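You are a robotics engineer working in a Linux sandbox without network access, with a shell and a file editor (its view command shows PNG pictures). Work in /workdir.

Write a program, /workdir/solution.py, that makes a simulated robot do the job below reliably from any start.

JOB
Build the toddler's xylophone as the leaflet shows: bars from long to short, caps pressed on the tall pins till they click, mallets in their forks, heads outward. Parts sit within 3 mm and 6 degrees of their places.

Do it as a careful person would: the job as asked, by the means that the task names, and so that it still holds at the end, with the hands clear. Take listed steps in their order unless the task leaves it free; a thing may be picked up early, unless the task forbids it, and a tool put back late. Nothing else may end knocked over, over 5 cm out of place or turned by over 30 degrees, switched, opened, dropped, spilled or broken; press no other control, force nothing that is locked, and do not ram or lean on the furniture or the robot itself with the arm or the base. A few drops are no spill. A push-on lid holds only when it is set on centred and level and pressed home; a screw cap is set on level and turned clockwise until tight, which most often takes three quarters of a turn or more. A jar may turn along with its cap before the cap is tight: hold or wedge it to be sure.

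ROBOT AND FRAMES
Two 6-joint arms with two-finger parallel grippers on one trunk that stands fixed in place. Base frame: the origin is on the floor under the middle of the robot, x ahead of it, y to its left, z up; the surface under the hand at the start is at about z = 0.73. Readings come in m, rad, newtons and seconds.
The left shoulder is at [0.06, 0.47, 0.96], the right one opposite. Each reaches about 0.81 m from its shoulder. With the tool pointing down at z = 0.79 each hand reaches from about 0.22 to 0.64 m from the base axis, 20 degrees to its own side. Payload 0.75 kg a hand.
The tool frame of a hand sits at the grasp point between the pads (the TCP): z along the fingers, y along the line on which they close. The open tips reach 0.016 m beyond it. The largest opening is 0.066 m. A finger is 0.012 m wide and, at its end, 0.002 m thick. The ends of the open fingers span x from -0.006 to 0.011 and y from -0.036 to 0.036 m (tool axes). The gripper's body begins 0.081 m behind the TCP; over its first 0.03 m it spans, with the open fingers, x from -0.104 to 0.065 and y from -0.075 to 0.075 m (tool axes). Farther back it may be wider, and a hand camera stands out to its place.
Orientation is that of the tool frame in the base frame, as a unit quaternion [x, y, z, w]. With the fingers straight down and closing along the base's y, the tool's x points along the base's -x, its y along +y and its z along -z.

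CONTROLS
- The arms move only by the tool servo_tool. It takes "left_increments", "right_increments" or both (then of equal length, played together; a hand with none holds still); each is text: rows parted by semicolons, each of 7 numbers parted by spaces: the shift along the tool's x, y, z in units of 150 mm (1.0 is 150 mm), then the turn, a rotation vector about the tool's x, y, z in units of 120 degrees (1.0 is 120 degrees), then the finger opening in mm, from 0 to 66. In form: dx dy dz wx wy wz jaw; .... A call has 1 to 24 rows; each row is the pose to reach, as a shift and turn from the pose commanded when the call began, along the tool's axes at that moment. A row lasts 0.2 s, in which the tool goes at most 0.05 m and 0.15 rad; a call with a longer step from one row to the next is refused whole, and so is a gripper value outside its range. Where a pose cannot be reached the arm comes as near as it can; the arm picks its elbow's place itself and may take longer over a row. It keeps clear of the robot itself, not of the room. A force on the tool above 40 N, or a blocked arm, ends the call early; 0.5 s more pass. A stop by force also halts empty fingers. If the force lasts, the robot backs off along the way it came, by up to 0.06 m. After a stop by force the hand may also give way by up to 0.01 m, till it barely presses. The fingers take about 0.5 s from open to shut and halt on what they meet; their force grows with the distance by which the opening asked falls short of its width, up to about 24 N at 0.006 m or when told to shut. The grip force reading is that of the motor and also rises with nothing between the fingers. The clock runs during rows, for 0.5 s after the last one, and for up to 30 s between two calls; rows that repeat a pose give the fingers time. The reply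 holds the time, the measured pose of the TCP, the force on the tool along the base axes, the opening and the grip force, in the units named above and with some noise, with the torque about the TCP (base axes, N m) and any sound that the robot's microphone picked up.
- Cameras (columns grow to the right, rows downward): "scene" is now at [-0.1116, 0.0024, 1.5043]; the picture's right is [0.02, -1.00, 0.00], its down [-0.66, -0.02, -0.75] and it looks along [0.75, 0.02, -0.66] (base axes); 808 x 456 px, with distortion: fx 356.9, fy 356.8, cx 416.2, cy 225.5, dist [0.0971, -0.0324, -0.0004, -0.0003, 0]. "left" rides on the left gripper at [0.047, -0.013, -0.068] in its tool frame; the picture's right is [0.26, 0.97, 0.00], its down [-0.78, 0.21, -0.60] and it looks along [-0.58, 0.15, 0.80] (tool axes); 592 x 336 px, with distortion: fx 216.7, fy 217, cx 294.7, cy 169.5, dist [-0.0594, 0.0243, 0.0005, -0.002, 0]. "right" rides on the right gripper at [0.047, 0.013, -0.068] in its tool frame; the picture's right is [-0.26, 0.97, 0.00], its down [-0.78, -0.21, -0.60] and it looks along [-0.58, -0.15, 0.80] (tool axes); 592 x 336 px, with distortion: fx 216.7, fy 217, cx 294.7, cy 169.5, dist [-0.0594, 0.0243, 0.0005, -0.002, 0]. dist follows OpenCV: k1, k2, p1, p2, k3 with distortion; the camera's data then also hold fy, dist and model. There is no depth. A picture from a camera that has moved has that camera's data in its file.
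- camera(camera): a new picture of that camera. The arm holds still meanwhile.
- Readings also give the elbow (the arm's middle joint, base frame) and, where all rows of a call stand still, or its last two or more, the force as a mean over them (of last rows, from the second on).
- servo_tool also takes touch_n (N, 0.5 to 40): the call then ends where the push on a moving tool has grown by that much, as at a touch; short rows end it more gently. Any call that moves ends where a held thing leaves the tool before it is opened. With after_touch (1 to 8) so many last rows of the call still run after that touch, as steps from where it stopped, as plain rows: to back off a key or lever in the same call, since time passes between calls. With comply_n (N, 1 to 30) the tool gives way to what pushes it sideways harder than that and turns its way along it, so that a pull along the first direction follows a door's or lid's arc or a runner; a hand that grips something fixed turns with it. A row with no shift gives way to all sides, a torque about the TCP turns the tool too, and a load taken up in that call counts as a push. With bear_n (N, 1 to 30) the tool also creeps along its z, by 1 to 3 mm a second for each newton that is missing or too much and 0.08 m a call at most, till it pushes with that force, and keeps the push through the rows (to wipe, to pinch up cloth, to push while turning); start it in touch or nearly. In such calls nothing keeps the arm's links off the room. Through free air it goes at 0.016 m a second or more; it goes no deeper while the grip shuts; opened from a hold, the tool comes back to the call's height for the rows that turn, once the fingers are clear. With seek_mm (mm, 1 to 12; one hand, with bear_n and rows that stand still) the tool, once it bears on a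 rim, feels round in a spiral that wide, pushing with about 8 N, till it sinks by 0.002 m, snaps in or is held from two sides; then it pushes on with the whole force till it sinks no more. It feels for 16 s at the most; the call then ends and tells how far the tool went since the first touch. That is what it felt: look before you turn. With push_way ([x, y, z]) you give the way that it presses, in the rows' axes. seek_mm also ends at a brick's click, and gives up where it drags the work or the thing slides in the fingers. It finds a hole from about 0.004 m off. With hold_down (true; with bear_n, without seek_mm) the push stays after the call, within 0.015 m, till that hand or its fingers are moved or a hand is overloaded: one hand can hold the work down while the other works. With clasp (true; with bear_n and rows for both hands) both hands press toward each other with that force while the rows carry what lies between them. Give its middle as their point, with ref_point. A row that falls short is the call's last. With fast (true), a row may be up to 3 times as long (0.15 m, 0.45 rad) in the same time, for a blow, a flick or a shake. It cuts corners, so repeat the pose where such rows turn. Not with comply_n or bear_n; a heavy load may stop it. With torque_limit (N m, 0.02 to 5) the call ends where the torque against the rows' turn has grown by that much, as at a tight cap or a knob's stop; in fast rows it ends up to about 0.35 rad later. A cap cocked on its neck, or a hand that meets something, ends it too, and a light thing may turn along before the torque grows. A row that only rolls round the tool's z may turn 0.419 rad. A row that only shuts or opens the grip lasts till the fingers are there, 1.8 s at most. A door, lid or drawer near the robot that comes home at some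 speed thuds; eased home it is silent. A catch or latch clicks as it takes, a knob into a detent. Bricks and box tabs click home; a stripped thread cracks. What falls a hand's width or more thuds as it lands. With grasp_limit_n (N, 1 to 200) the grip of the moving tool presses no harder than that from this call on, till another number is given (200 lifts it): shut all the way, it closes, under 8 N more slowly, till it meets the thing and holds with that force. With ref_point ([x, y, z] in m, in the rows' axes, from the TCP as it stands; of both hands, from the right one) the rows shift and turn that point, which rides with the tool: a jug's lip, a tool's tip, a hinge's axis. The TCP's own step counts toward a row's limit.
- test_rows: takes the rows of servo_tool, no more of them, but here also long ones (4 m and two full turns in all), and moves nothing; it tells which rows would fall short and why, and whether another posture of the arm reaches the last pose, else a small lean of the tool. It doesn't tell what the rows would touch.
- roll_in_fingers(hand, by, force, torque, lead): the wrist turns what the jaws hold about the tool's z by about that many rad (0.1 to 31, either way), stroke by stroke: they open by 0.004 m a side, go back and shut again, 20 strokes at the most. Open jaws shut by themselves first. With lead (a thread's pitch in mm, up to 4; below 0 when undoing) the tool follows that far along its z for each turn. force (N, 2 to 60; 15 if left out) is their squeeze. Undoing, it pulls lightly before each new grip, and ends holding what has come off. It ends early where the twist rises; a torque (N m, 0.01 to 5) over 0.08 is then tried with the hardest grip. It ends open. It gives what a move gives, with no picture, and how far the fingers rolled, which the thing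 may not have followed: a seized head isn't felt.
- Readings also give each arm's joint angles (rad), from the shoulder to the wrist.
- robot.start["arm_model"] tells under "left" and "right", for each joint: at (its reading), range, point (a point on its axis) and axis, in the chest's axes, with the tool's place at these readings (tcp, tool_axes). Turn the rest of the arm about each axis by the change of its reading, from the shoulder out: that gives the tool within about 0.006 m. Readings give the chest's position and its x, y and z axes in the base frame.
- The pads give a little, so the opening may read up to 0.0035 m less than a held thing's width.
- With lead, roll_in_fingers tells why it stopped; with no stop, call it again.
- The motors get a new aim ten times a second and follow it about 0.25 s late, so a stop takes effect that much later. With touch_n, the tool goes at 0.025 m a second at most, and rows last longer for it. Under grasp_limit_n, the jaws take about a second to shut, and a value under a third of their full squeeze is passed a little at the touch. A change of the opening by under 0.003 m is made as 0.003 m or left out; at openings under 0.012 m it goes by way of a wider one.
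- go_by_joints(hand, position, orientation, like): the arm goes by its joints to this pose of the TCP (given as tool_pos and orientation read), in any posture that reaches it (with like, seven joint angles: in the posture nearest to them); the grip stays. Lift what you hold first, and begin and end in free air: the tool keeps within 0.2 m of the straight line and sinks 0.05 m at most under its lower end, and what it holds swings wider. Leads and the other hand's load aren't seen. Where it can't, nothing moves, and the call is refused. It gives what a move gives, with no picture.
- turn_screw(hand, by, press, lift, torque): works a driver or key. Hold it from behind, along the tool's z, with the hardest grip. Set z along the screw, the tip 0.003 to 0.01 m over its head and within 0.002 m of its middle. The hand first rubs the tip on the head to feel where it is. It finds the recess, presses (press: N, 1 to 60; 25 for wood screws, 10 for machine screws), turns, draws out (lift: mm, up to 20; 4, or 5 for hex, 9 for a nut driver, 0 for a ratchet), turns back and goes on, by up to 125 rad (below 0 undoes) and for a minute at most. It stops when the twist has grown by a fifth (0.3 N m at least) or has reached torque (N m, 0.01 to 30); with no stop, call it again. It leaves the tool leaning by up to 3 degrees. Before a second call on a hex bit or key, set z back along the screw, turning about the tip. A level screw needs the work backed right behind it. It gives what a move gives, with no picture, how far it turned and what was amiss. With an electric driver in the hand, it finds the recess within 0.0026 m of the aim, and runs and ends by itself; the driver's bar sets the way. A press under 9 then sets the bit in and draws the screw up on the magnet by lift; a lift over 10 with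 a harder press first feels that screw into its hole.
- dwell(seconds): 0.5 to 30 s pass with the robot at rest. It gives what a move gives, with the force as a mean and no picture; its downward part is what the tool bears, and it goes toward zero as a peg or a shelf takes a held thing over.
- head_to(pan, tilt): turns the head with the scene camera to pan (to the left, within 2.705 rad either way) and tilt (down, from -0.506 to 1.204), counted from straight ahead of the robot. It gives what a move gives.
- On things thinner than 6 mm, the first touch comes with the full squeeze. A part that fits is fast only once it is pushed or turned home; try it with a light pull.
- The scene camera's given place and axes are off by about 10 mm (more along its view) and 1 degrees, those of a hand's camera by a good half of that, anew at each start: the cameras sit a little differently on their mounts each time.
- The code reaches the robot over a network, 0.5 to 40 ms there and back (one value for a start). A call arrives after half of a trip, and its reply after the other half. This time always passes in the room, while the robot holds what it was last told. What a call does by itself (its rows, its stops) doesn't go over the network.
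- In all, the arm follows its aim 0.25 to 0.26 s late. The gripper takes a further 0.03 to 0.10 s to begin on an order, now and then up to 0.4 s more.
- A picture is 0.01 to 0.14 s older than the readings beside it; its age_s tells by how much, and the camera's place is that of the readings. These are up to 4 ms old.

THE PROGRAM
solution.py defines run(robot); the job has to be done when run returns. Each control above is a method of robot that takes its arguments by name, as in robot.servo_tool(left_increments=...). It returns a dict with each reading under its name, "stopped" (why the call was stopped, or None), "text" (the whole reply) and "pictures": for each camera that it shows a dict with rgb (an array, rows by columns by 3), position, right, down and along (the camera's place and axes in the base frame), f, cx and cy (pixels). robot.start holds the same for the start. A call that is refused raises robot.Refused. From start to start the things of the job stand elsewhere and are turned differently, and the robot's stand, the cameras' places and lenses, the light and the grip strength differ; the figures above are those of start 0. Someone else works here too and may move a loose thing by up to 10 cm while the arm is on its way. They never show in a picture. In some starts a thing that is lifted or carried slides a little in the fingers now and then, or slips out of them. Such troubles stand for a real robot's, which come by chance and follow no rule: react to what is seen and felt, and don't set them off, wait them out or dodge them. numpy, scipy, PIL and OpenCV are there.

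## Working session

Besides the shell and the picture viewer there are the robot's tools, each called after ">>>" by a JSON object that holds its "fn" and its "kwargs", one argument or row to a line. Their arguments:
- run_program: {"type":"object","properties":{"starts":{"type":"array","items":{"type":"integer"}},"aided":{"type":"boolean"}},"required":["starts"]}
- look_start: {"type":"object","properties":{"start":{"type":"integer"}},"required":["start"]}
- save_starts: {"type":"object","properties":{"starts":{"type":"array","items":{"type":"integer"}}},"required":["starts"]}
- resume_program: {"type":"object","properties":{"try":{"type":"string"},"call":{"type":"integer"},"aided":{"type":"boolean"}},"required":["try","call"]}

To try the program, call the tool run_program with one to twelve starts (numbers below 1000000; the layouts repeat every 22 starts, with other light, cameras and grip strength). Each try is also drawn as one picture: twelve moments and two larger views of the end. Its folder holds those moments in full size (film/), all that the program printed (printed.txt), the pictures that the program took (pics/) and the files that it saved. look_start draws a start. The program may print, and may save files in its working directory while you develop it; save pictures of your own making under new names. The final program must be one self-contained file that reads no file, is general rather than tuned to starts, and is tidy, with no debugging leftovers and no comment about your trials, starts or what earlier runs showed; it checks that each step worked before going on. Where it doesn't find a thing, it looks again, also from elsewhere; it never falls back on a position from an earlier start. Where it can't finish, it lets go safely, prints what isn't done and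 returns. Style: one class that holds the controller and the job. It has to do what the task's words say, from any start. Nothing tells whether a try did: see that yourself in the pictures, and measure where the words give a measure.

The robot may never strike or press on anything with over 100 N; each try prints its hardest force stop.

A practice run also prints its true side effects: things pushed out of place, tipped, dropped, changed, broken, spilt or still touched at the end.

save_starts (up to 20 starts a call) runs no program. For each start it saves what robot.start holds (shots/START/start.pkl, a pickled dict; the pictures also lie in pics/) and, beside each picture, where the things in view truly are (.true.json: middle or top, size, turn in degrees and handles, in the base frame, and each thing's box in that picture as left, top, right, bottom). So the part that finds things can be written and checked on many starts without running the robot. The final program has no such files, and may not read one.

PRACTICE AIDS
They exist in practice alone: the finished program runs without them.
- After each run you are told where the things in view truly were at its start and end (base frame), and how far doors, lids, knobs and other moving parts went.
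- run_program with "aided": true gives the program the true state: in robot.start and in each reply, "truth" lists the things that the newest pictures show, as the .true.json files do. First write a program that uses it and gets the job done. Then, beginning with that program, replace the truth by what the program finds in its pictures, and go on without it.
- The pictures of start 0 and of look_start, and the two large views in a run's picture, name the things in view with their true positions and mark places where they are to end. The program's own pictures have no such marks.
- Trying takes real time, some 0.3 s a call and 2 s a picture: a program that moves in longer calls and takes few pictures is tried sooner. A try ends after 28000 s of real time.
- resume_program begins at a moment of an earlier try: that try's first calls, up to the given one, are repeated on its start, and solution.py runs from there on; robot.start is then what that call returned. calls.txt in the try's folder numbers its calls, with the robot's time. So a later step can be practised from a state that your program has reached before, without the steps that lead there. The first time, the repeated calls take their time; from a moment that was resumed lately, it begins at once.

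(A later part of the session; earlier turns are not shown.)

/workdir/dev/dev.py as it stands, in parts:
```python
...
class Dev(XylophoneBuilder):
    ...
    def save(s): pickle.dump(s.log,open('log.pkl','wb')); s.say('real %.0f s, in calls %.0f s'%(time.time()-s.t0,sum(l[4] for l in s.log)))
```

>>> {"fn": "run_program", "kwargs": {
  "starts": [117,118,119,120,121,122,123,124,125,126,127,128]
}}

```text
start 117: the program ran to its end; ended at 1158 s after 676 calls; force stops 0; side effects: none; picture: runs/038_start117/film.png
truly, at the start (base frame, m): xylophone frame middle [0.521, -0.035, 0.766], turned -90.0 degrees; red tone bar middle [0.381, -0.406, 0.744], turned -146.0 degrees; orange tone bar middle [0.572, 0.292, 0.744], turned -75.0 degrees; yellow tone bar middle [0.652, 0.41, 0.744], turned 73.0 degrees; green tone bar middle [0.631, -0.328, 0.744], turned 14.0 degrees; teal tone bar middle [0.729, -0.335, 0.743], turned -21.0 degrees; blue tone bar middle [0.735, 0.288, 0.743], turned 56.0 degrees; purple tone bar middle [0.64, -0.502, 0.744], turned 9.0 degrees; pink tone bar middle [0.423, 0.332, 0.744], turned 132.0 degrees; xylophone mallet middle [0.676, 0.062, 0.755], turned 90.0 degrees; xylophone mallet middle [0.675, -0.133, 0.755], turned -90.0 degrees; pin cap middle [0.369, 0.078, 0.737], turned 18.0 degrees; pin cap middle [0.513, -0.329, 0.746], turned 60.0 degrees; pin cap middle [0.506, 0.416, 0.746], turned -116.0 degrees; pin cap middle [0.431, -0.311, 0.746], turned 0.0 degrees; pin cap middle [0.537, 0.203, 0.746], turned -81.0 degrees
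truly, at the end (base frame, m): xylophone frame middle [0.521, -0.035, 0.766], turned -90.0 degrees; red tone bar middle [0.55, 0.118, 0.778], turned -90.0 degrees; orange tone bar middle [0.549, 0.075, 0.778], turned -90.0 degrees; yellow tone bar middle [0.55, 0.03, 0.778], turned 90.0 degrees; green tone bar middle [0.551, -0.014, 0.778], turned 90.0 degrees; teal tone bar middle [0.55, -0.058, 0.778], turned -90.0 degrees; blue tone bar middle [0.55, -0.102, 0.778], turned 90.0 degrees; purple tone bar middle [0.55, -0.146, 0.778], turned 90.0 degrees; pink tone bar middle [0.55, -0.19, 0.778], turned 90.0 degrees; xylophone mallet middle [0.441, 0.063, 0.769], turned 90.0 degrees; xylophone mallet middle [0.442, -0.133, 0.769], turned -90.0 degrees; pin cap middle [0.588, -0.013, 0.792], turned 155.0 degrees; pin cap middle [0.582, -0.145, 0.792], turned 0.0 degrees; pin cap middle [0.594, 0.119, 0.792], turned 3.0 degrees; pin cap middle [0.584, -0.101, 0.792], turned 43.0 degrees; pin cap middle [0.589, 0.031, 0.792], turned -8.0 degrees
the teal bar's cap: the cap isn't as it was
The xylophone is built.

start 118: the program ran to its end; ended at 953 s after 587 calls; force stops 0; side effects: none; picture: runs/038_start118/film.png
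truly, at the start (base frame, m): xylophone frame middle [0.521, -0.035, 0.766], turned -90.0 degrees; red tone bar middle [0.652, -0.388, 0.744], turned -99.0 degrees; orange tone bar middle [0.595, 0.2, 0.744], turned -93.0 degrees; yellow tone bar middle [0.422, 0.343, 0.744], turned -7.0 degrees; green tone bar middle [0.372, -0.304, 0.742], turned 11.0 degrees; teal tone bar middle [0.57, -0.255, 0.744], turned -82.0 degrees; blue tone bar middle [0.562, 0.412, 0.744], turned -33.0 degrees; purple tone bar middle [0.589, -0.506, 0.743], turned -133.0 degrees; pink tone bar middle [0.595, 0.256, 0.744], turned -91.0 degrees; xylophone mallet middle [0.676, 0.063, 0.755], turned 90.0 degrees; xylophone mallet middle [0.676, -0.133, 0.755], turned -90.0 degrees; pin cap middle [0.681, 0.388, 0.746], turned 81.0 degrees; pin cap middle [0.494, -0.398, 0.746], turned -94.0 degrees; pin cap middle [0.696, 0.209, 0.746], turned 37.0 degrees; pin cap middle [0.462, -0.355, 0.746], turned 145.0 degrees; pin cap middle [0.674, 0.35, 0.746], turned -61.0 degrees
truly, at the end (base frame, m): xylophone frame middle [0.521, -0.035, 0.766], turned -90.0 degrees; red tone bar middle [0.55, 0.119, 0.778], turned -90.0 degrees; orange tone bar middle [0.55, 0.075, 0.778], turned -90.0 degrees; yellow tone bar middle [0.549, 0.031, 0.778], turned -90.0 degrees; green tone bar middle [0.549, -0.013, 0.778], turned 90.0 degrees; teal tone bar middle [0.55, -0.057, 0.778], turned -90.0 degrees; blue tone bar middle [0.551, -0.101, 0.778], turned -90.0 degrees; purple tone bar middle [0.55, -0.144, 0.778], turned -90.0 degrees; pink tone bar middle [0.551, -0.189, 0.778], turned -90.0 degrees; xylophone mallet middle [0.441, 0.063, 0.769], turned 90.0 degrees; xylophone mallet middle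 [0.442, -0.134, 0.769], turned -90.0 degrees; pin cap middle [0.594, 0.119, 0.792], turned 66.0 degrees; pin cap middle [0.582, -0.145, 0.792], turned -4.0 degrees; pin cap middle [0.588, -0.013, 0.792], turned 50.0 degrees; pin cap middle [0.584, -0.101, 0.792], turned -127.0 degrees; pin cap middle [0.591, 0.075, 0.792], turned -132.0 degrees
the green bar: the green bar isn't as it was
The xylophone is built.

start 119: the program ran to its end; ended at 1242 s after 715 calls; force stops 0; side effects: none; picture: runs/038_start119/film.png
truly, at the start (base frame, m): xylophone frame middle [0.521, 0.015, 0.766], turned -90.0 degrees; red tone bar middle [0.445, -0.366, 0.744], turned 136.0 degrees; orange tone bar middle [0.595, 0.25, 0.744], turned -93.0 degrees; yellow tone bar middle [0.672, 0.446, 0.744], turned 68.0 degrees; green tone bar middle [0.595, -0.332, 0.744], turned -91.0 degrees; teal tone bar middle [0.595, -0.22, 0.744], turned -88.0 degrees; blue tone bar middle [0.427, 0.357, 0.744], turned -3.0 degrees; purple tone bar middle [0.602, -0.412, 0.744], turned -107.0 degrees; pink tone bar middle [0.542, 0.348, 0.744], turned 38.0 degrees; xylophone mallet middle [0.676, 0.112, 0.755], turned 90.0 degrees; xylophone mallet middle [0.676, -0.083, 0.755], turned -90.0 degrees; pin cap middle [0.386, 0.271, 0.746], turned -8.0 degrees; pin cap middle [0.706, -0.23, 0.746], turned 170.0 degrees; pin cap middle [0.68, 0.341, 0.746], turned 0.0 degrees; pin cap middle [0.697, -0.265, 0.746], turned -98.0 degrees; pin cap middle [0.575, 0.462, 0.746], turned 30.0 degrees
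truly, at the end (base frame, m): xylophone frame middle [0.526, 0.015, 0.766], turned -92.0 degrees; red tone bar middle [0.559, 0.168, 0.778], turned 88.0 degrees; orange tone bar middle [0.557, 0.124, 0.778], turned -91.0 degrees; yellow tone bar middle [0.556, 0.079, 0.778], turned 88.0 degrees; green tone bar middle [0.554, 0.036, 0.778], turned -92.0 degrees; teal tone bar middle [0.554, -0.009, 0.778], turned -92.0 degrees; blue tone bar middle [0.552, -0.052, 0.778], turned 88.0 degrees; purple tone bar middle [0.551, -0.096, 0.778], turned -92.0 degrees; pink tone bar middle [0.55, -0.141, 0.778], turned -92.0 degrees; xylophone mallet middle [0.449, 0.115, 0.769], turned 88.0 degrees; xylophone mallet middle [0.444, -0.082, 0.769], turned -92.0 degrees; pin cap middle [0.593, 0.035, 0.792], turned 22.0 degrees; pin cap middle [0.587, -0.053, 0.792], turned -135.0 degrees; pin cap middle [0.596, 0.079, 0.792], turned 11.0 degrees; pin cap middle [0.583, -0.097, 0.792], turned -53.0 degrees; pin cap middle [0.603, 0.167, 0.792], turned -108.0 degrees
the red bar: the red bar isn't as it was
The xylophone is built.

start 120: the program ran to its end; ended at 1184 s after 706 calls; force stops 0; side effects: none; picture: runs/038_start120/film.png
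truly, at the start (base frame, m): xylophone frame middle [0.521, -0.035, 0.766], turned -90.0 degrees; red tone bar middle [0.595, -0.326, 0.744], turned -88.0 degrees; orange tone bar middle [0.381, 0.247, 0.744], turned 8.0 degrees; yellow tone bar middle [0.62, 0.382, 0.744], turned -69.0 degrees; green tone bar middle [0.373, -0.244, 0.742], turned 9.0 degrees; teal tone bar middle [0.414, -0.391, 0.744], turned 55.0 degrees; blue tone bar middle [0.595, 0.256, 0.744], turned 101.0 degrees; purple tone bar middle [0.546, -0.509, 0.741], turned 80.0 degrees; pink tone bar middle [0.49, 0.402, 0.744], turned -179.0 degrees; xylophone mallet middle [0.676, 0.063, 0.755], turned 90.0 degrees; xylophone mallet middle [0.676, -0.133, 0.755], turned -90.0 degrees; pin cap middle [0.369, 0.149, 0.737], turned -96.0 degrees; pin cap middle [0.707, -0.29, 0.746], turned 35.0 degrees; pin cap middle [0.382, 0.101, 0.746], turned 94.0 degrees; pin cap middle [0.496, -0.402, 0.746], turned -169.0 degrees; pin cap middle [0.734, 0.253, 0.737], turned -72.0 degrees
truly, at the end (base frame, m): xylophone frame middle [0.521, -0.035, 0.766], turned -90.0 degrees; red tone bar middle [0.55, 0.118, 0.778], turned -90.0 degrees; orange tone bar middle [0.55, 0.074, 0.778], turned 90.0 degrees; yellow tone bar middle [0.549, 0.03, 0.778], turned -90.0 degrees; green tone bar middle [0.55, -0.014, 0.778], turned 90.0 degrees; teal tone bar middle [0.55, -0.057, 0.778], turned 88.0 degrees; blue tone bar middle [0.55, -0.102, 0.778], turned 90.0 degrees; purple tone bar middle [0.55, -0.146, 0.778], turned 90.0 degrees; pink tone bar middle [0.551, -0.19, 0.778], turned 90.0 degrees; xylophone mallet middle [0.441, 0.063, 0.769], turned 90.0 degrees; xylophone mallet middle [0.441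, -0.134, 0.769], turned -90.0 degrees; pin cap middle [0.589, 0.031, 0.792], turned -146.0 degrees; pin cap middle [0.586, -0.057, 0.792], turned 66.0 degrees; pin cap middle [0.588, -0.013, 0.792], turned 74.0 degrees; pin cap middle [0.582, -0.145, 0.792], turned 130.0 degrees; pin cap middle [0.591, 0.075, 0.792], turned -134.0 degrees
the red bar: the red bar isn't as it was
the red bar: a move was cut short: stopped in row 6 (right hand): the held thing left the tool; the commanded pose is now the measured one
the green bar: a move was cut short: stopped in row 6 (right hand): the held thing left the tool; the commanded pose is now the measured one
the green bar: the green bar isn't in the grip
the green bar: the green bar isn't as it was
the green bar: the green bar isn't as it was
the green bar: the green bar isn't as it was
the green bar: the green bar isn't as it was
the purple bar: the purple bar isn't as it was
the yellow bar's cap: the fingers don't get down round the cap
The xylophone is built.

start 121: the program ran to its end; ended at 1232 s after 754 calls; force stops 0; side effects: none; picture: runs/038_start121/film.png
truly, at the start (base frame, m): xylophone frame middle [0.521, 0.015, 0.766], turned -90.0 degrees; red tone bar middle [0.595, -0.276, 0.744], turned -88.0 degrees; orange tone bar middle [0.595, 0.25, 0.744], turned -93.0 degrees; yellow tone bar middle [0.563, 0.448, 0.744], turned -90.0 degrees; green tone bar middle [0.593, -0.44, 0.744], turned -89.0 degrees; teal tone bar middle [0.595, -0.22, 0.744], turned -88.0 degrees; blue tone bar middle [0.595, 0.362, 0.744], turned -93.0 degrees; purple tone bar middle [0.451, -0.383, 0.744], turned 45.0 degrees; pink tone bar middle [0.595, 0.306, 0.744], turned -91.0 degrees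; xylophone mallet middle [0.676, 0.112, 0.755], turned 90.0 degrees; xylophone mallet middle [0.676, -0.083, 0.755], turned -90.0 degrees; pin cap middle [0.444, 0.334, 0.746], turned 162.0 degrees; pin cap middle [0.338, -0.369, 0.738], turned 114.0 degrees; pin cap middle [0.471, 0.403, 0.746], turned 7.0 degrees; pin cap middle [0.562, -0.392, 0.746], turned -19.0 degrees; pin cap middle [0.468, 0.285, 0.746], turned 81.0 degrees
truly, at the end (base frame, m): xylophone frame middle [0.516, 0.016, 0.766], turned -89.0 degrees; red tone bar middle [0.541, 0.17, 0.778], turned -89.0 degrees; orange tone bar middle [0.543, 0.126, 0.778], turned -89.0 degrees; yellow tone bar middle [0.544, 0.082, 0.778], turned 91.0 degrees; green tone bar middle [0.544, 0.038, 0.778], turned 91.0 degrees; teal tone bar middle [0.547, -0.005, 0.778], turned -89.0 degrees; blue tone bar middle [0.547, -0.05, 0.778], turned 90.0 degrees; purple tone bar middle [0.548, -0.094, 0.778], turned -89.0 degrees; pink tone bar middle [0.549, -0.138, 0.778], turned -89.0 degrees; xylophone mallet middle [0.435, 0.113, 0.769], turned 91.0 degrees; xylophone mallet middle [0.439, -0.082, 0.769], turned -89.0 degrees; pin cap middle [0.585, 0.128, 0.792], turned -128.0 degrees; pin cap middle [0.581, -0.048, 0.792], turned 51.0 degrees; pin cap middle [0.586, 0.172, 0.792], turned -107.0 degrees; pin cap middle [0.579, -0.136, 0.792], turned -107.0 degrees; pin cap middle [0.583, 0.084, 0.792], turned 41.0 degrees
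The xylophone is built.

start 122: the program ran to its end; ended at 932 s after 580 calls; force stops 0; side effects: none; picture: runs/038_start122/film.png
truly, at the start (base frame, m): xylophone frame middle [0.521, -0.035, 0.766], turned -90.0 degrees; red tone bar middle [0.595, -0.326, 0.744], turned -88.0 degrees; orange tone bar middle [0.595, 0.2, 0.744], turned -93.0 degrees; yellow tone bar middle [0.539, 0.374, 0.744], turned 178.0 degrees; green tone bar middle [0.441, -0.434, 0.744], turned -174.0 degrees; teal tone bar middle [0.595, -0.27, 0.744], turned -88.0 degrees; blue tone bar middle [0.711, 0.319, 0.744], turned 17.0 degrees; purple tone bar middle [0.561, -0.496, 0.744], turned -171.0 degrees; pink tone bar middle [0.618, 0.291, 0.744], turned -12.0 degrees; xylophone mallet middle [0.676, 0.062, 0.755], turned 90.0 degrees; xylophone mallet middle [0.675, -0.133, 0.755], turned -90.0 degrees; pin cap middle [0.347, 0.031, 0.737], turned 55.0 degrees; pin cap middle [0.709, -0.362, 0.746], turned 4.0 degrees; pin cap middle [0.49, 0.214, 0.746], turned -155.0 degrees; pin cap middle [0.626, -0.479, 0.746], turned -161.0 degrees; pin cap middle [0.389, 0.0, 0.746], turned 91.0 degrees
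truly, at the end (base frame, m): xylophone frame middle [0.521, -0.035, 0.766], turned -90.0 degrees; red tone bar middle [0.55, 0.118, 0.778], turned -90.0 degrees; orange tone bar middle [0.549, 0.074, 0.778], turned -90.0 degrees; yellow tone bar middle [0.55, 0.03, 0.778], turned 90.0 degrees; green tone bar middle [0.55, -0.014, 0.778], turned 90.0 degrees; teal tone bar middle [0.55, -0.057, 0.778], turned -90.0 degrees; blue tone bar middle [0.55, -0.102, 0.778], turned -90.0 degrees; purple tone bar middle [0.55, -0.146, 0.778], turned -90.0 degrees; pink tone bar middle [0.55, -0.189, 0.778], turned 90.0 degrees; xylophone mallet middle [0.441, 0.062, 0.769], turned 90.0 degrees; xylophone mallet middle [0.441, -0.134, 0.769], turned -90.0 degrees; pin cap middle [0.589, 0.031, 0.792], turned 15.0 degrees; pin cap middle [0.582, -0.145, 0.792], turned 4.0 degrees; pin cap middle [0.591, 0.075, 0.792], turned 158.0 degrees; pin cap middle [0.581, -0.189, 0.792], turned 139.0 degrees; pin cap middle [0.588, -0.013, 0.792], turned 105.0 degrees
The xylophone is built.

start 123: the program ran to its end; ended at 1113 s after 663 calls; force stops 0; side effects: none; picture: runs/038_start123/film.png
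truly, at the start (base frame, m): xylophone frame middle [0.521, -0.035, 0.766], turned -90.0 degrees; red tone bar middle [0.401, -0.393, 0.744], turned -93.0 degrees; orange tone bar middle [0.679, 0.211, 0.744], turned -90.0 degrees; yellow tone bar middle [0.58, 0.401, 0.744], turned -132.0 degrees; green tone bar middle [0.595, -0.382, 0.744], turned -91.0 degrees; teal tone bar middle [0.566, -0.27, 0.744], turned -100.0 degrees; blue tone bar middle [0.441, 0.379, 0.744], turned 105.0 degrees; purple tone bar middle [0.595, -0.512, 0.735], turned -90.0 degrees; pink tone bar middle [0.595, 0.256, 0.744], turned -91.0 degrees; xylophone mallet middle [0.676, 0.063, 0.755], turned 90.0 degrees; xylophone mallet middle [0.676, -0.133, 0.755], turned -90.0 degrees; pin cap middle [0.369, 0.167, 0.737], turned -55.0 degrees; pin cap middle [0.418, -0.351, 0.746], turned -47.0 degrees; pin cap middle [0.665, 0.403, 0.746], turned 32.0 degrees; pin cap middle [0.368, -0.274, 0.737], turned 32.0 degrees; pin cap middle [0.401, 0.005, 0.746], turned -31.0 degrees
truly, at the end (base frame, m): xylophone frame middle [0.52, -0.035, 0.766], turned -90.0 degrees; red tone bar middle [0.548, 0.119, 0.778], turned 90.0 degrees; orange tone bar middle [0.549, 0.074, 0.778], turned -90.0 degrees; yellow tone bar middle [0.548, 0.031, 0.778], turned -90.0 degrees; green tone bar middle [0.55, -0.014, 0.778], turned -90.0 degrees; teal tone bar middle [0.549, -0.058, 0.778], turned -90.0 degrees; blue tone bar middle [0.55, -0.101, 0.778], turned -90.0 degrees; purple tone bar middle [0.55, -0.146, 0.778], turned 90.0 degrees; pink tone bar middle [0.549, -0.19, 0.778], turned -90.0 degrees; xylophone mallet middle [0.44, 0.062, 0.769], turned 90.0 degrees; xylophone mallet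 middle [0.441, -0.132, 0.769], turned -90.0 degrees; pin cap middle [0.591, 0.075, 0.792], turned -67.0 degrees; pin cap middle [0.581, -0.145, 0.792], turned 1.0 degrees; pin cap middle [0.593, 0.119, 0.792], turned 17.0 degrees; pin cap middle [0.585, -0.057, 0.792], turned -85.0 degrees; pin cap middle [0.587, -0.013, 0.792], turned 2.0 degrees
The xylophone is built.

start 124: the program ran to its end; ended at 1417 s after 800 calls; force stops 0; side effects: none; picture: runs/038_start124/film.png
truly, at the start (base frame, m): xylophone frame middle [0.521, -0.035, 0.766], turned -90.0 degrees; red tone bar middle [0.439, -0.448, 0.744], turned -23.0 degrees; orange tone bar middle [0.496, 0.24, 0.744], turned -173.0 degrees; yellow tone bar middle [0.366, 0.187, 0.742], turned 153.0 degrees; green tone bar middle [0.564, -0.379, 0.744], turned 174.0 degrees; teal tone bar middle [0.595, -0.27, 0.744], turned -88.0 degrees; blue tone bar middle [0.592, 0.226, 0.744], turned -147.0 degrees; purple tone bar middle [0.672, -0.469, 0.744], turned -179.0 degrees; pink tone bar middle [0.742, 0.254, 0.735], turned -175.0 degrees; xylophone mallet middle [0.676, 0.063, 0.755], turned 90.0 degrees; xylophone mallet middle [0.676, -0.133, 0.755], turned -90.0 degrees; pin cap middle [0.469, 0.376, 0.746], turned 60.0 degrees; pin cap middle [0.469, -0.304, 0.746], turned -57.0 degrees; pin cap middle [0.697, 0.352, 0.746], turned 170.0 degrees; pin cap middle [0.52, -0.31, 0.746], turned -37.0 degrees; pin cap middle [0.431, 0.293, 0.746], turned 158.0 degrees
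truly, at the end (base frame, m): xylophone frame middle [0.521, -0.035, 0.766], turned -90.0 degrees; red tone bar middle [0.55, 0.118, 0.778], turned -90.0 degrees; orange tone bar middle [0.55, 0.074, 0.778], turned -90.0 degrees; yellow tone bar middle [0.549, 0.032, 0.778], turned -90.0 degrees; green tone bar middle [0.55, -0.014, 0.778], turned 90.0 degrees; teal tone bar middle [0.549, -0.058, 0.778], turned -90.0 degrees; blue tone bar middle [0.55, -0.102, 0.778], turned -90.0 degrees; purple tone bar middle [0.551, -0.146, 0.778], turned -90.0 degrees; pink tone bar middle [0.55, -0.19, 0.778], turned 90.0 degrees; xylophone mallet middle [0.442, 0.063, 0.769], turned 90.0 degrees; xylophone mallet middle [0.442, -0.133, 0.769], turned -90.0 degrees; pin cap middle [0.594, 0.119, 0.792], turned 4.0 degrees; pin cap middle [0.584, -0.101, 0.792], turned 37.0 degrees; pin cap middle [0.592, 0.075, 0.792], turned -176.0 degrees; pin cap middle [0.582, -0.145, 0.792], turned -167.0 degrees; pin cap middle [0.589, 0.031, 0.792], turned -11.0 degrees
the pink bar: the pink bar isn't as it was
the teal bar's cap: the cap isn't as it was
the pink bar's cap: the cap isn't as it was
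The xylophone is built.

start 125: the program ran to its end; ended at 1340 s after 782 calls; force stops 0; side effects: none; picture: runs/038_start125/film.png
truly, at the start (base frame, m): xylophone frame middle [0.521, 0.015, 0.766], turned -90.0 degrees; red tone bar middle [0.595, -0.276, 0.744], turned -88.0 degrees; orange tone bar middle [0.595, 0.25, 0.744], turned -93.0 degrees; yellow tone bar middle [0.648, 0.445, 0.744], turned 57.0 degrees; green tone bar middle [0.595, -0.332, 0.744], turned -91.0 degrees; teal tone bar middle [0.595, -0.22, 0.744], turned -88.0 degrees; blue tone bar middle [0.729, 0.351, 0.743], turned -94.0 degrees; purple tone bar middle [0.517, -0.444, 0.744], turned -88.0 degrees; pink tone bar middle [0.517, 0.382, 0.744], turned 25.0 degrees; xylophone mallet middle [0.676, 0.112, 0.755], turned 90.0 degrees; xylophone mallet middle [0.676, -0.083, 0.755], turned -90.0 degrees; pin cap middle [0.683, 0.289, 0.746], turned 61.0 degrees; pin cap middle [0.604, -0.472, 0.737], turned 59.0 degrees; pin cap middle [0.709, 0.255, 0.746], turned -172.0 degrees; pin cap middle [0.719, -0.269, 0.746], turned -12.0 degrees; pin cap middle [0.384, 0.091, 0.746], turned -73.0 degrees
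truly, at the end (base frame, m): xylophone frame middle [0.519, 0.014, 0.766], turned -91.0 degrees; red tone bar middle [0.549, 0.166, 0.778], turned -91.0 degrees; orange tone bar middle [0.55, 0.123, 0.778], turned -91.0 degrees; yellow tone bar middle [0.548, 0.079, 0.778], turned 89.0 degrees; green tone bar middle [0.548, 0.036, 0.778], turned 89.0 degrees; teal tone bar middle [0.548, -0.01, 0.778], turned -91.0 degrees; blue tone bar middle [0.548, -0.054, 0.778], turned 89.0 degrees; purple tone bar middle [0.547, -0.097, 0.778], turned 89.0 degrees; pink tone bar middle [0.547, -0.141, 0.778], turned 89.0 degrees; xylophone mallet middle [0.441, 0.112, 0.769], turned 89.0 degrees; xylophone mallet middle [0.439, -0.084, 0.769], turned -91.0 degrees; pin cap middle [0.591, 0.123, 0.792], turned 108.0 degrees; pin cap middle [0.578, -0.141, 0.792], turned -1.0 degrees; pin cap middle [0.588, 0.079, 0.792], turned 153.0 degrees; pin cap middle [0.582, -0.053, 0.792], turned 18.0 degrees; pin cap middle [0.587, 0.035, 0.792], turned -133.0 degrees
the teal bar's cap: the cap isn't as it was
the pink bar's cap: the cap isn't as it was
the pink bar's cap: the cap isn't as it was
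The xylophone is built.

start 126: the program ran to its end; ended at 1036 s after 642 calls; force stops 0; side effects: none; picture: runs/038_start126/film.png
truly, at the start (base frame, m): xylophone frame middle [0.521, 0.015, 0.766], turned -90.0 degrees; red tone bar middle [0.478, -0.386, 0.744], turned 178.0 degrees; orange tone bar middle [0.595, 0.25, 0.744], turned -93.0 degrees; yellow tone bar middle [0.6, 0.462, 0.744], turned -167.0 degrees; green tone bar middle [0.679, -0.378, 0.744], turned -99.0 degrees; teal tone bar middle [0.551, -0.275, 0.744], turned 11.0 degrees; blue tone bar middle [0.678, 0.407, 0.744], turned -173.0 degrees; purple tone bar middle [0.539, -0.428, 0.744], turned -177.0 degrees; pink tone bar middle [0.454, 0.444, 0.744], turned -112.0 degrees; xylophone mallet middle [0.676, 0.112, 0.755], turned 90.0 degrees; xylophone mallet middle [0.676, -0.083, 0.755], turned -90.0 degrees; pin cap middle [0.588, 0.294, 0.746], turned 60.0 degrees; pin cap middle [0.383, -0.275, 0.746], turned 159.0 degrees; pin cap middle [0.366, 0.05, 0.737], turned 159.0 degrees; pin cap middle [0.367, -0.198, 0.737], turned -167.0 degrees; pin cap middle [0.682, 0.307, 0.746], turned 1.0 degrees
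truly, at the end (base frame, m): xylophone frame middle [0.521, 0.015, 0.766], turned -90.0 degrees; red tone bar middle [0.549, 0.168, 0.778], turned 90.0 degrees; orange tone bar middle [0.549, 0.124, 0.778], turned -90.0 degrees; yellow tone bar middle [0.549, 0.08, 0.778], turned 90.0 degrees; green tone bar middle [0.549, 0.036, 0.778], turned -90.0 degrees; teal tone bar middle [0.55, -0.008, 0.778], turned -90.0 degrees; blue tone bar middle [0.55, -0.052, 0.778], turned -90.0 degrees; purple tone bar middle [0.55, -0.096, 0.778], turned -90.0 degrees; pink tone bar middle [0.55, -0.14, 0.778], turned 90.0 degrees; xylophone mallet middle [0.442, 0.113, 0.769], turned 90.0 degrees; xylophone mallet middle [0.441, -0.083, 0.769], turned -90.0 degrees; pin cap middle [0.591, 0.125, 0.792], turned 30.0 degrees; pin cap middle [0.582, -0.095, 0.792], turned -145.0 degrees; pin cap middle [0.588, 0.037, 0.792], turned 117.0 degrees; pin cap middle [0.586, -0.007, 0.792], turned -103.0 degrees; pin cap middle [0.594, 0.169, 0.792], turned 46.0 degrees
The xylophone is built.

start 127: the program ran to its end; ended at 1066 s after 640 calls; force stops 0; side effects: none; picture: runs/038_start127/film.png
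truly, at the start (base frame, m): xylophone frame middle [0.521, -0.035, 0.766], turned -90.0 degrees; red tone bar middle [0.646, -0.512, 0.743], turned -171.0 degrees; orange tone bar middle [0.595, 0.2, 0.744], turned -93.0 degrees; yellow tone bar middle [0.651, 0.401, 0.744], turned 91.0 degrees; green tone bar middle [0.535, -0.39, 0.744], turned -89.0 degrees; teal tone bar middle [0.595, -0.27, 0.744], turned -88.0 degrees; blue tone bar middle [0.595, 0.312, 0.744], turned -93.0 degrees; purple tone bar middle [0.531, -0.457, 0.744], turned -108.0 degrees; pink tone bar middle [0.595, 0.256, 0.744], turned -91.0 degrees; xylophone mallet middle [0.676, 0.062, 0.755], turned 90.0 degrees; xylophone mallet middle [0.675, -0.133, 0.755], turned -90.0 degrees; pin cap middle [0.436, 0.281, 0.746], turned 28.0 degrees; pin cap middle [0.616, -0.312, 0.746], turned 36.0 degrees; pin cap middle [0.441, 0.358, 0.746], turned -11.0 degrees; pin cap middle [0.411, -0.282, 0.746], turned 46.0 degrees; pin cap middle [0.489, 0.34, 0.746], turned -27.0 degrees
truly, at the end (base frame, m): xylophone frame middle [0.521, -0.035, 0.766], turned -90.0 degrees; red tone bar middle [0.549, 0.118, 0.778], turned -90.0 degrees; orange tone bar middle [0.549, 0.074, 0.778], turned -90.0 degrees; yellow tone bar middle [0.548, 0.031, 0.778], turned 90.0 degrees; green tone bar middle [0.55, -0.013, 0.778], turned 90.0 degrees; teal tone bar middle [0.55, -0.058, 0.778], turned -91.0 degrees; blue tone bar middle [0.55, -0.102, 0.778], turned -90.0 degrees; purple tone bar middle [0.55, -0.145, 0.778], turned 90.0 degrees; pink tone bar middle [0.55, -0.19, 0.778], turned -90.0 degrees; xylophone mallet middle [0.441, 0.063, 0.769], turned 90.0 degrees; xylophone mallet middle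 [0.442, -0.134, 0.769], turned -90.0 degrees; pin cap middle [0.589, 0.031, 0.792], turned 165.0 degrees; pin cap middle [0.582, -0.145, 0.792], turned 53.0 degrees; pin cap middle [0.593, 0.119, 0.792], turned 6.0 degrees; pin cap middle [0.585, -0.057, 0.792], turned 154.0 degrees; pin cap middle [0.591, 0.075, 0.792], turned -146.0 degrees
The xylophone is built.

start 128: the program ran to its end; ended at 995 s after 602 calls; force stops 0; side effects: none; picture: runs/038_start128/film.png
truly, at the start (base frame, m): xylophone frame middle [0.521, -0.035, 0.766], turned -90.0 degrees; red tone bar middle [0.58, -0.328, 0.744], turned 95.0 degrees; orange tone bar middle [0.571, 0.246, 0.744], turned -97.0 degrees; yellow tone bar middle [0.589, 0.422, 0.744], turned 128.0 degrees; green tone bar middle [0.532, -0.514, 0.735], turned 87.0 degrees; teal tone bar middle [0.716, -0.343, 0.744], turned 179.0 degrees; blue tone bar middle [0.623, 0.195, 0.744], turned -94.0 degrees; purple tone bar middle [0.502, -0.406, 0.744], turned 51.0 degrees; pink tone bar middle [0.391, 0.325, 0.744], turned -140.0 degrees; xylophone mallet middle [0.676, 0.062, 0.755], turned 90.0 degrees; xylophone mallet middle [0.675, -0.133, 0.755], turned -90.0 degrees; pin cap middle [0.466, 0.366, 0.746], turned -44.0 degrees; pin cap middle [0.59, -0.446, 0.746], turned 133.0 degrees; pin cap middle [0.707, 0.256, 0.746], turned -130.0 degrees; pin cap middle [0.658, -0.469, 0.746], turned -51.0 degrees; pin cap middle [0.382, 0.131, 0.746], turned -112.0 degrees
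truly, at the end (base frame, m): xylophone frame middle [0.521, -0.035, 0.766], turned -90.0 degrees; red tone bar middle [0.549, 0.119, 0.778], turned 90.0 degrees; orange tone bar middle [0.55, 0.074, 0.778], turned -90.0 degrees; yellow tone bar middle [0.548, 0.031, 0.778], turned 89.0 degrees; green tone bar middle [0.548, -0.014, 0.778], turned -90.0 degrees; teal tone bar middle [0.549, -0.058, 0.778], turned 89.0 degrees; blue tone bar middle [0.55, -0.102, 0.778], turned -90.0 degrees; purple tone bar middle [0.55, -0.146, 0.778], turned 90.0 degrees; pink tone bar middle [0.55, -0.189, 0.778], turned 90.0 degrees; xylophone mallet middle [0.442, 0.063, 0.769], turned 90.0 degrees; xylophone mallet middle [0.441, -0.134, 0.769], turned -90.0 degrees; pin cap middle [0.593, 0.119, 0.792], turned -88.0 degrees; pin cap middle [0.582, -0.145, 0.792], turned 58.0 degrees; pin cap middle [0.589, 0.031, 0.792], turned -137.0 degrees; pin cap middle [0.581, -0.189, 0.792], turned -98.0 degrees; pin cap middle [0.588, -0.013, 0.792], turned -126.0 degrees
the orange bar's cap: the cap isn't as it was
The xylophone is built.
```

```bash
cd /workdir; cp solution.py dev/final_038.py; ls runs/038_start120 runs/038_start120/film; head -30 runs/038_start120/calls.txt | cut -c1-200; cat runs/038_start120/printed.txt
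```

```text
runs/038_start120:
calls.txt
film
film.png
pics
printed.txt
solution.py

runs/038_start120/film:
00_0s.png
01_35s.png
02_88s.png
03_148s.png
04_209s.png
05_295s.png
06_405s.png
07_558s.png
08_724s.png
09_897s.png
10_1051s.png
11_1184s.png
1 0.9 s go_by_joints
2 4.9 s servo_tool
3 5.6 s go_by_joints
4 9.6 s servo_tool
5 9.6 s camera
6 11.2 s servo_tool
7 11.2 s camera
8 12.9 s servo_tool
9 13.0 s camera
10 15.1 s servo_tool
11 15.2 s camera
12 17.1 s servo_tool
13 17.2 s camera
14 22.5 s servo_tool
15 23.9 s servo_tool
16 24.0 s camera
17 29.3 s servo_tool
18 30.5 s servo_tool
19 30.5 s camera
20 32.3 s servo_tool
21 32.3 s camera
22 34.9 s servo_tool
23 34.9 s camera
24 36.5 s servo_tool
25 36.5 s camera
26 38.2 s servo_tool
27 38.3 s camera
28 40.4 s servo_tool
29 40.5 s camera
30 42.4 s servo_tool
the red bar: the red bar isn't as it was
the red bar: a move was cut short: stopped in row 6 (right hand): the held thing left the tool; the commanded pose is now the measured one
the green bar: a move was cut short: stopped in row 6 (right hand): the held thing left the tool; the commanded pose is now the measured one
the green bar: the green bar isn't in the grip
the green bar: the green bar isn't as it was
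the green bar: the green bar isn't as it was
the green bar: the green bar isn't as it was
the green bar: the green bar isn't as it was
the purple bar: the purple bar isn't as it was
the yellow bar's cap: the fingers don't get down round the cap
The xylophone is built.
```

View /workdir/runs/038_start120/film.png

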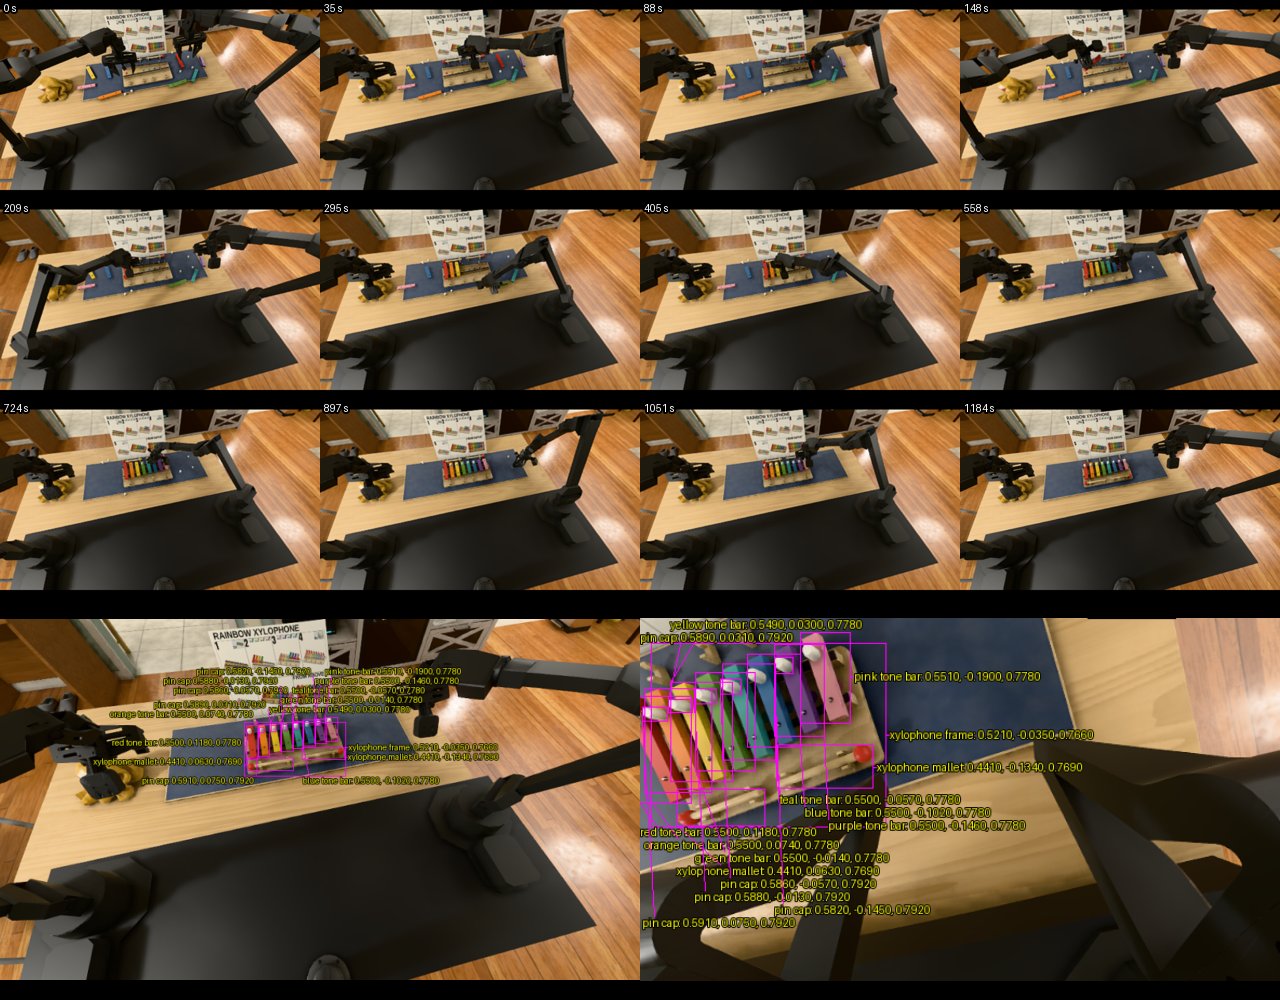

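```bash
cd /workdir; ls runs/038_start120/pics | tail -8; cat > dev/endsheet.py <<'E'
import sys, glob
from PIL import Image, ImageDraw
run=sys.argv[1]; ds=sorted(glob.glob(f'runs/{run}_start*'))
W,H=592,336
for part in range(0,len(ds),6):
    sub=ds[part:part+6]
    S=Image.new('RGB',(2*W,6*230))
    for i,d in enumerate(sub):
        for j,h in enumerate(('left','right')):
            f=sorted(glob.glob(f'{d}/pics/*_{h}.png'))[-1]
            im=Image.open(f).convert('RGB').crop((0,0,W,230))
            ImageDraw.Draw(im).text((4,4),d.split('/')[1]+' '+f.split('/')[-1],fill=(255,255,0))
            S.paste(im,(j*W,i*230))
    S.save(f'v/end_{run}_{part//6}.png')
E
python3 dev/endsheet.py 038; ls v/end_*
```

```text
754_right.json
754_right.png
758_left.json
758_left.png
761_right.json
761_right.png
763_right.json
763_right.png
v/end_038_0.png
v/end_038_1.png
```

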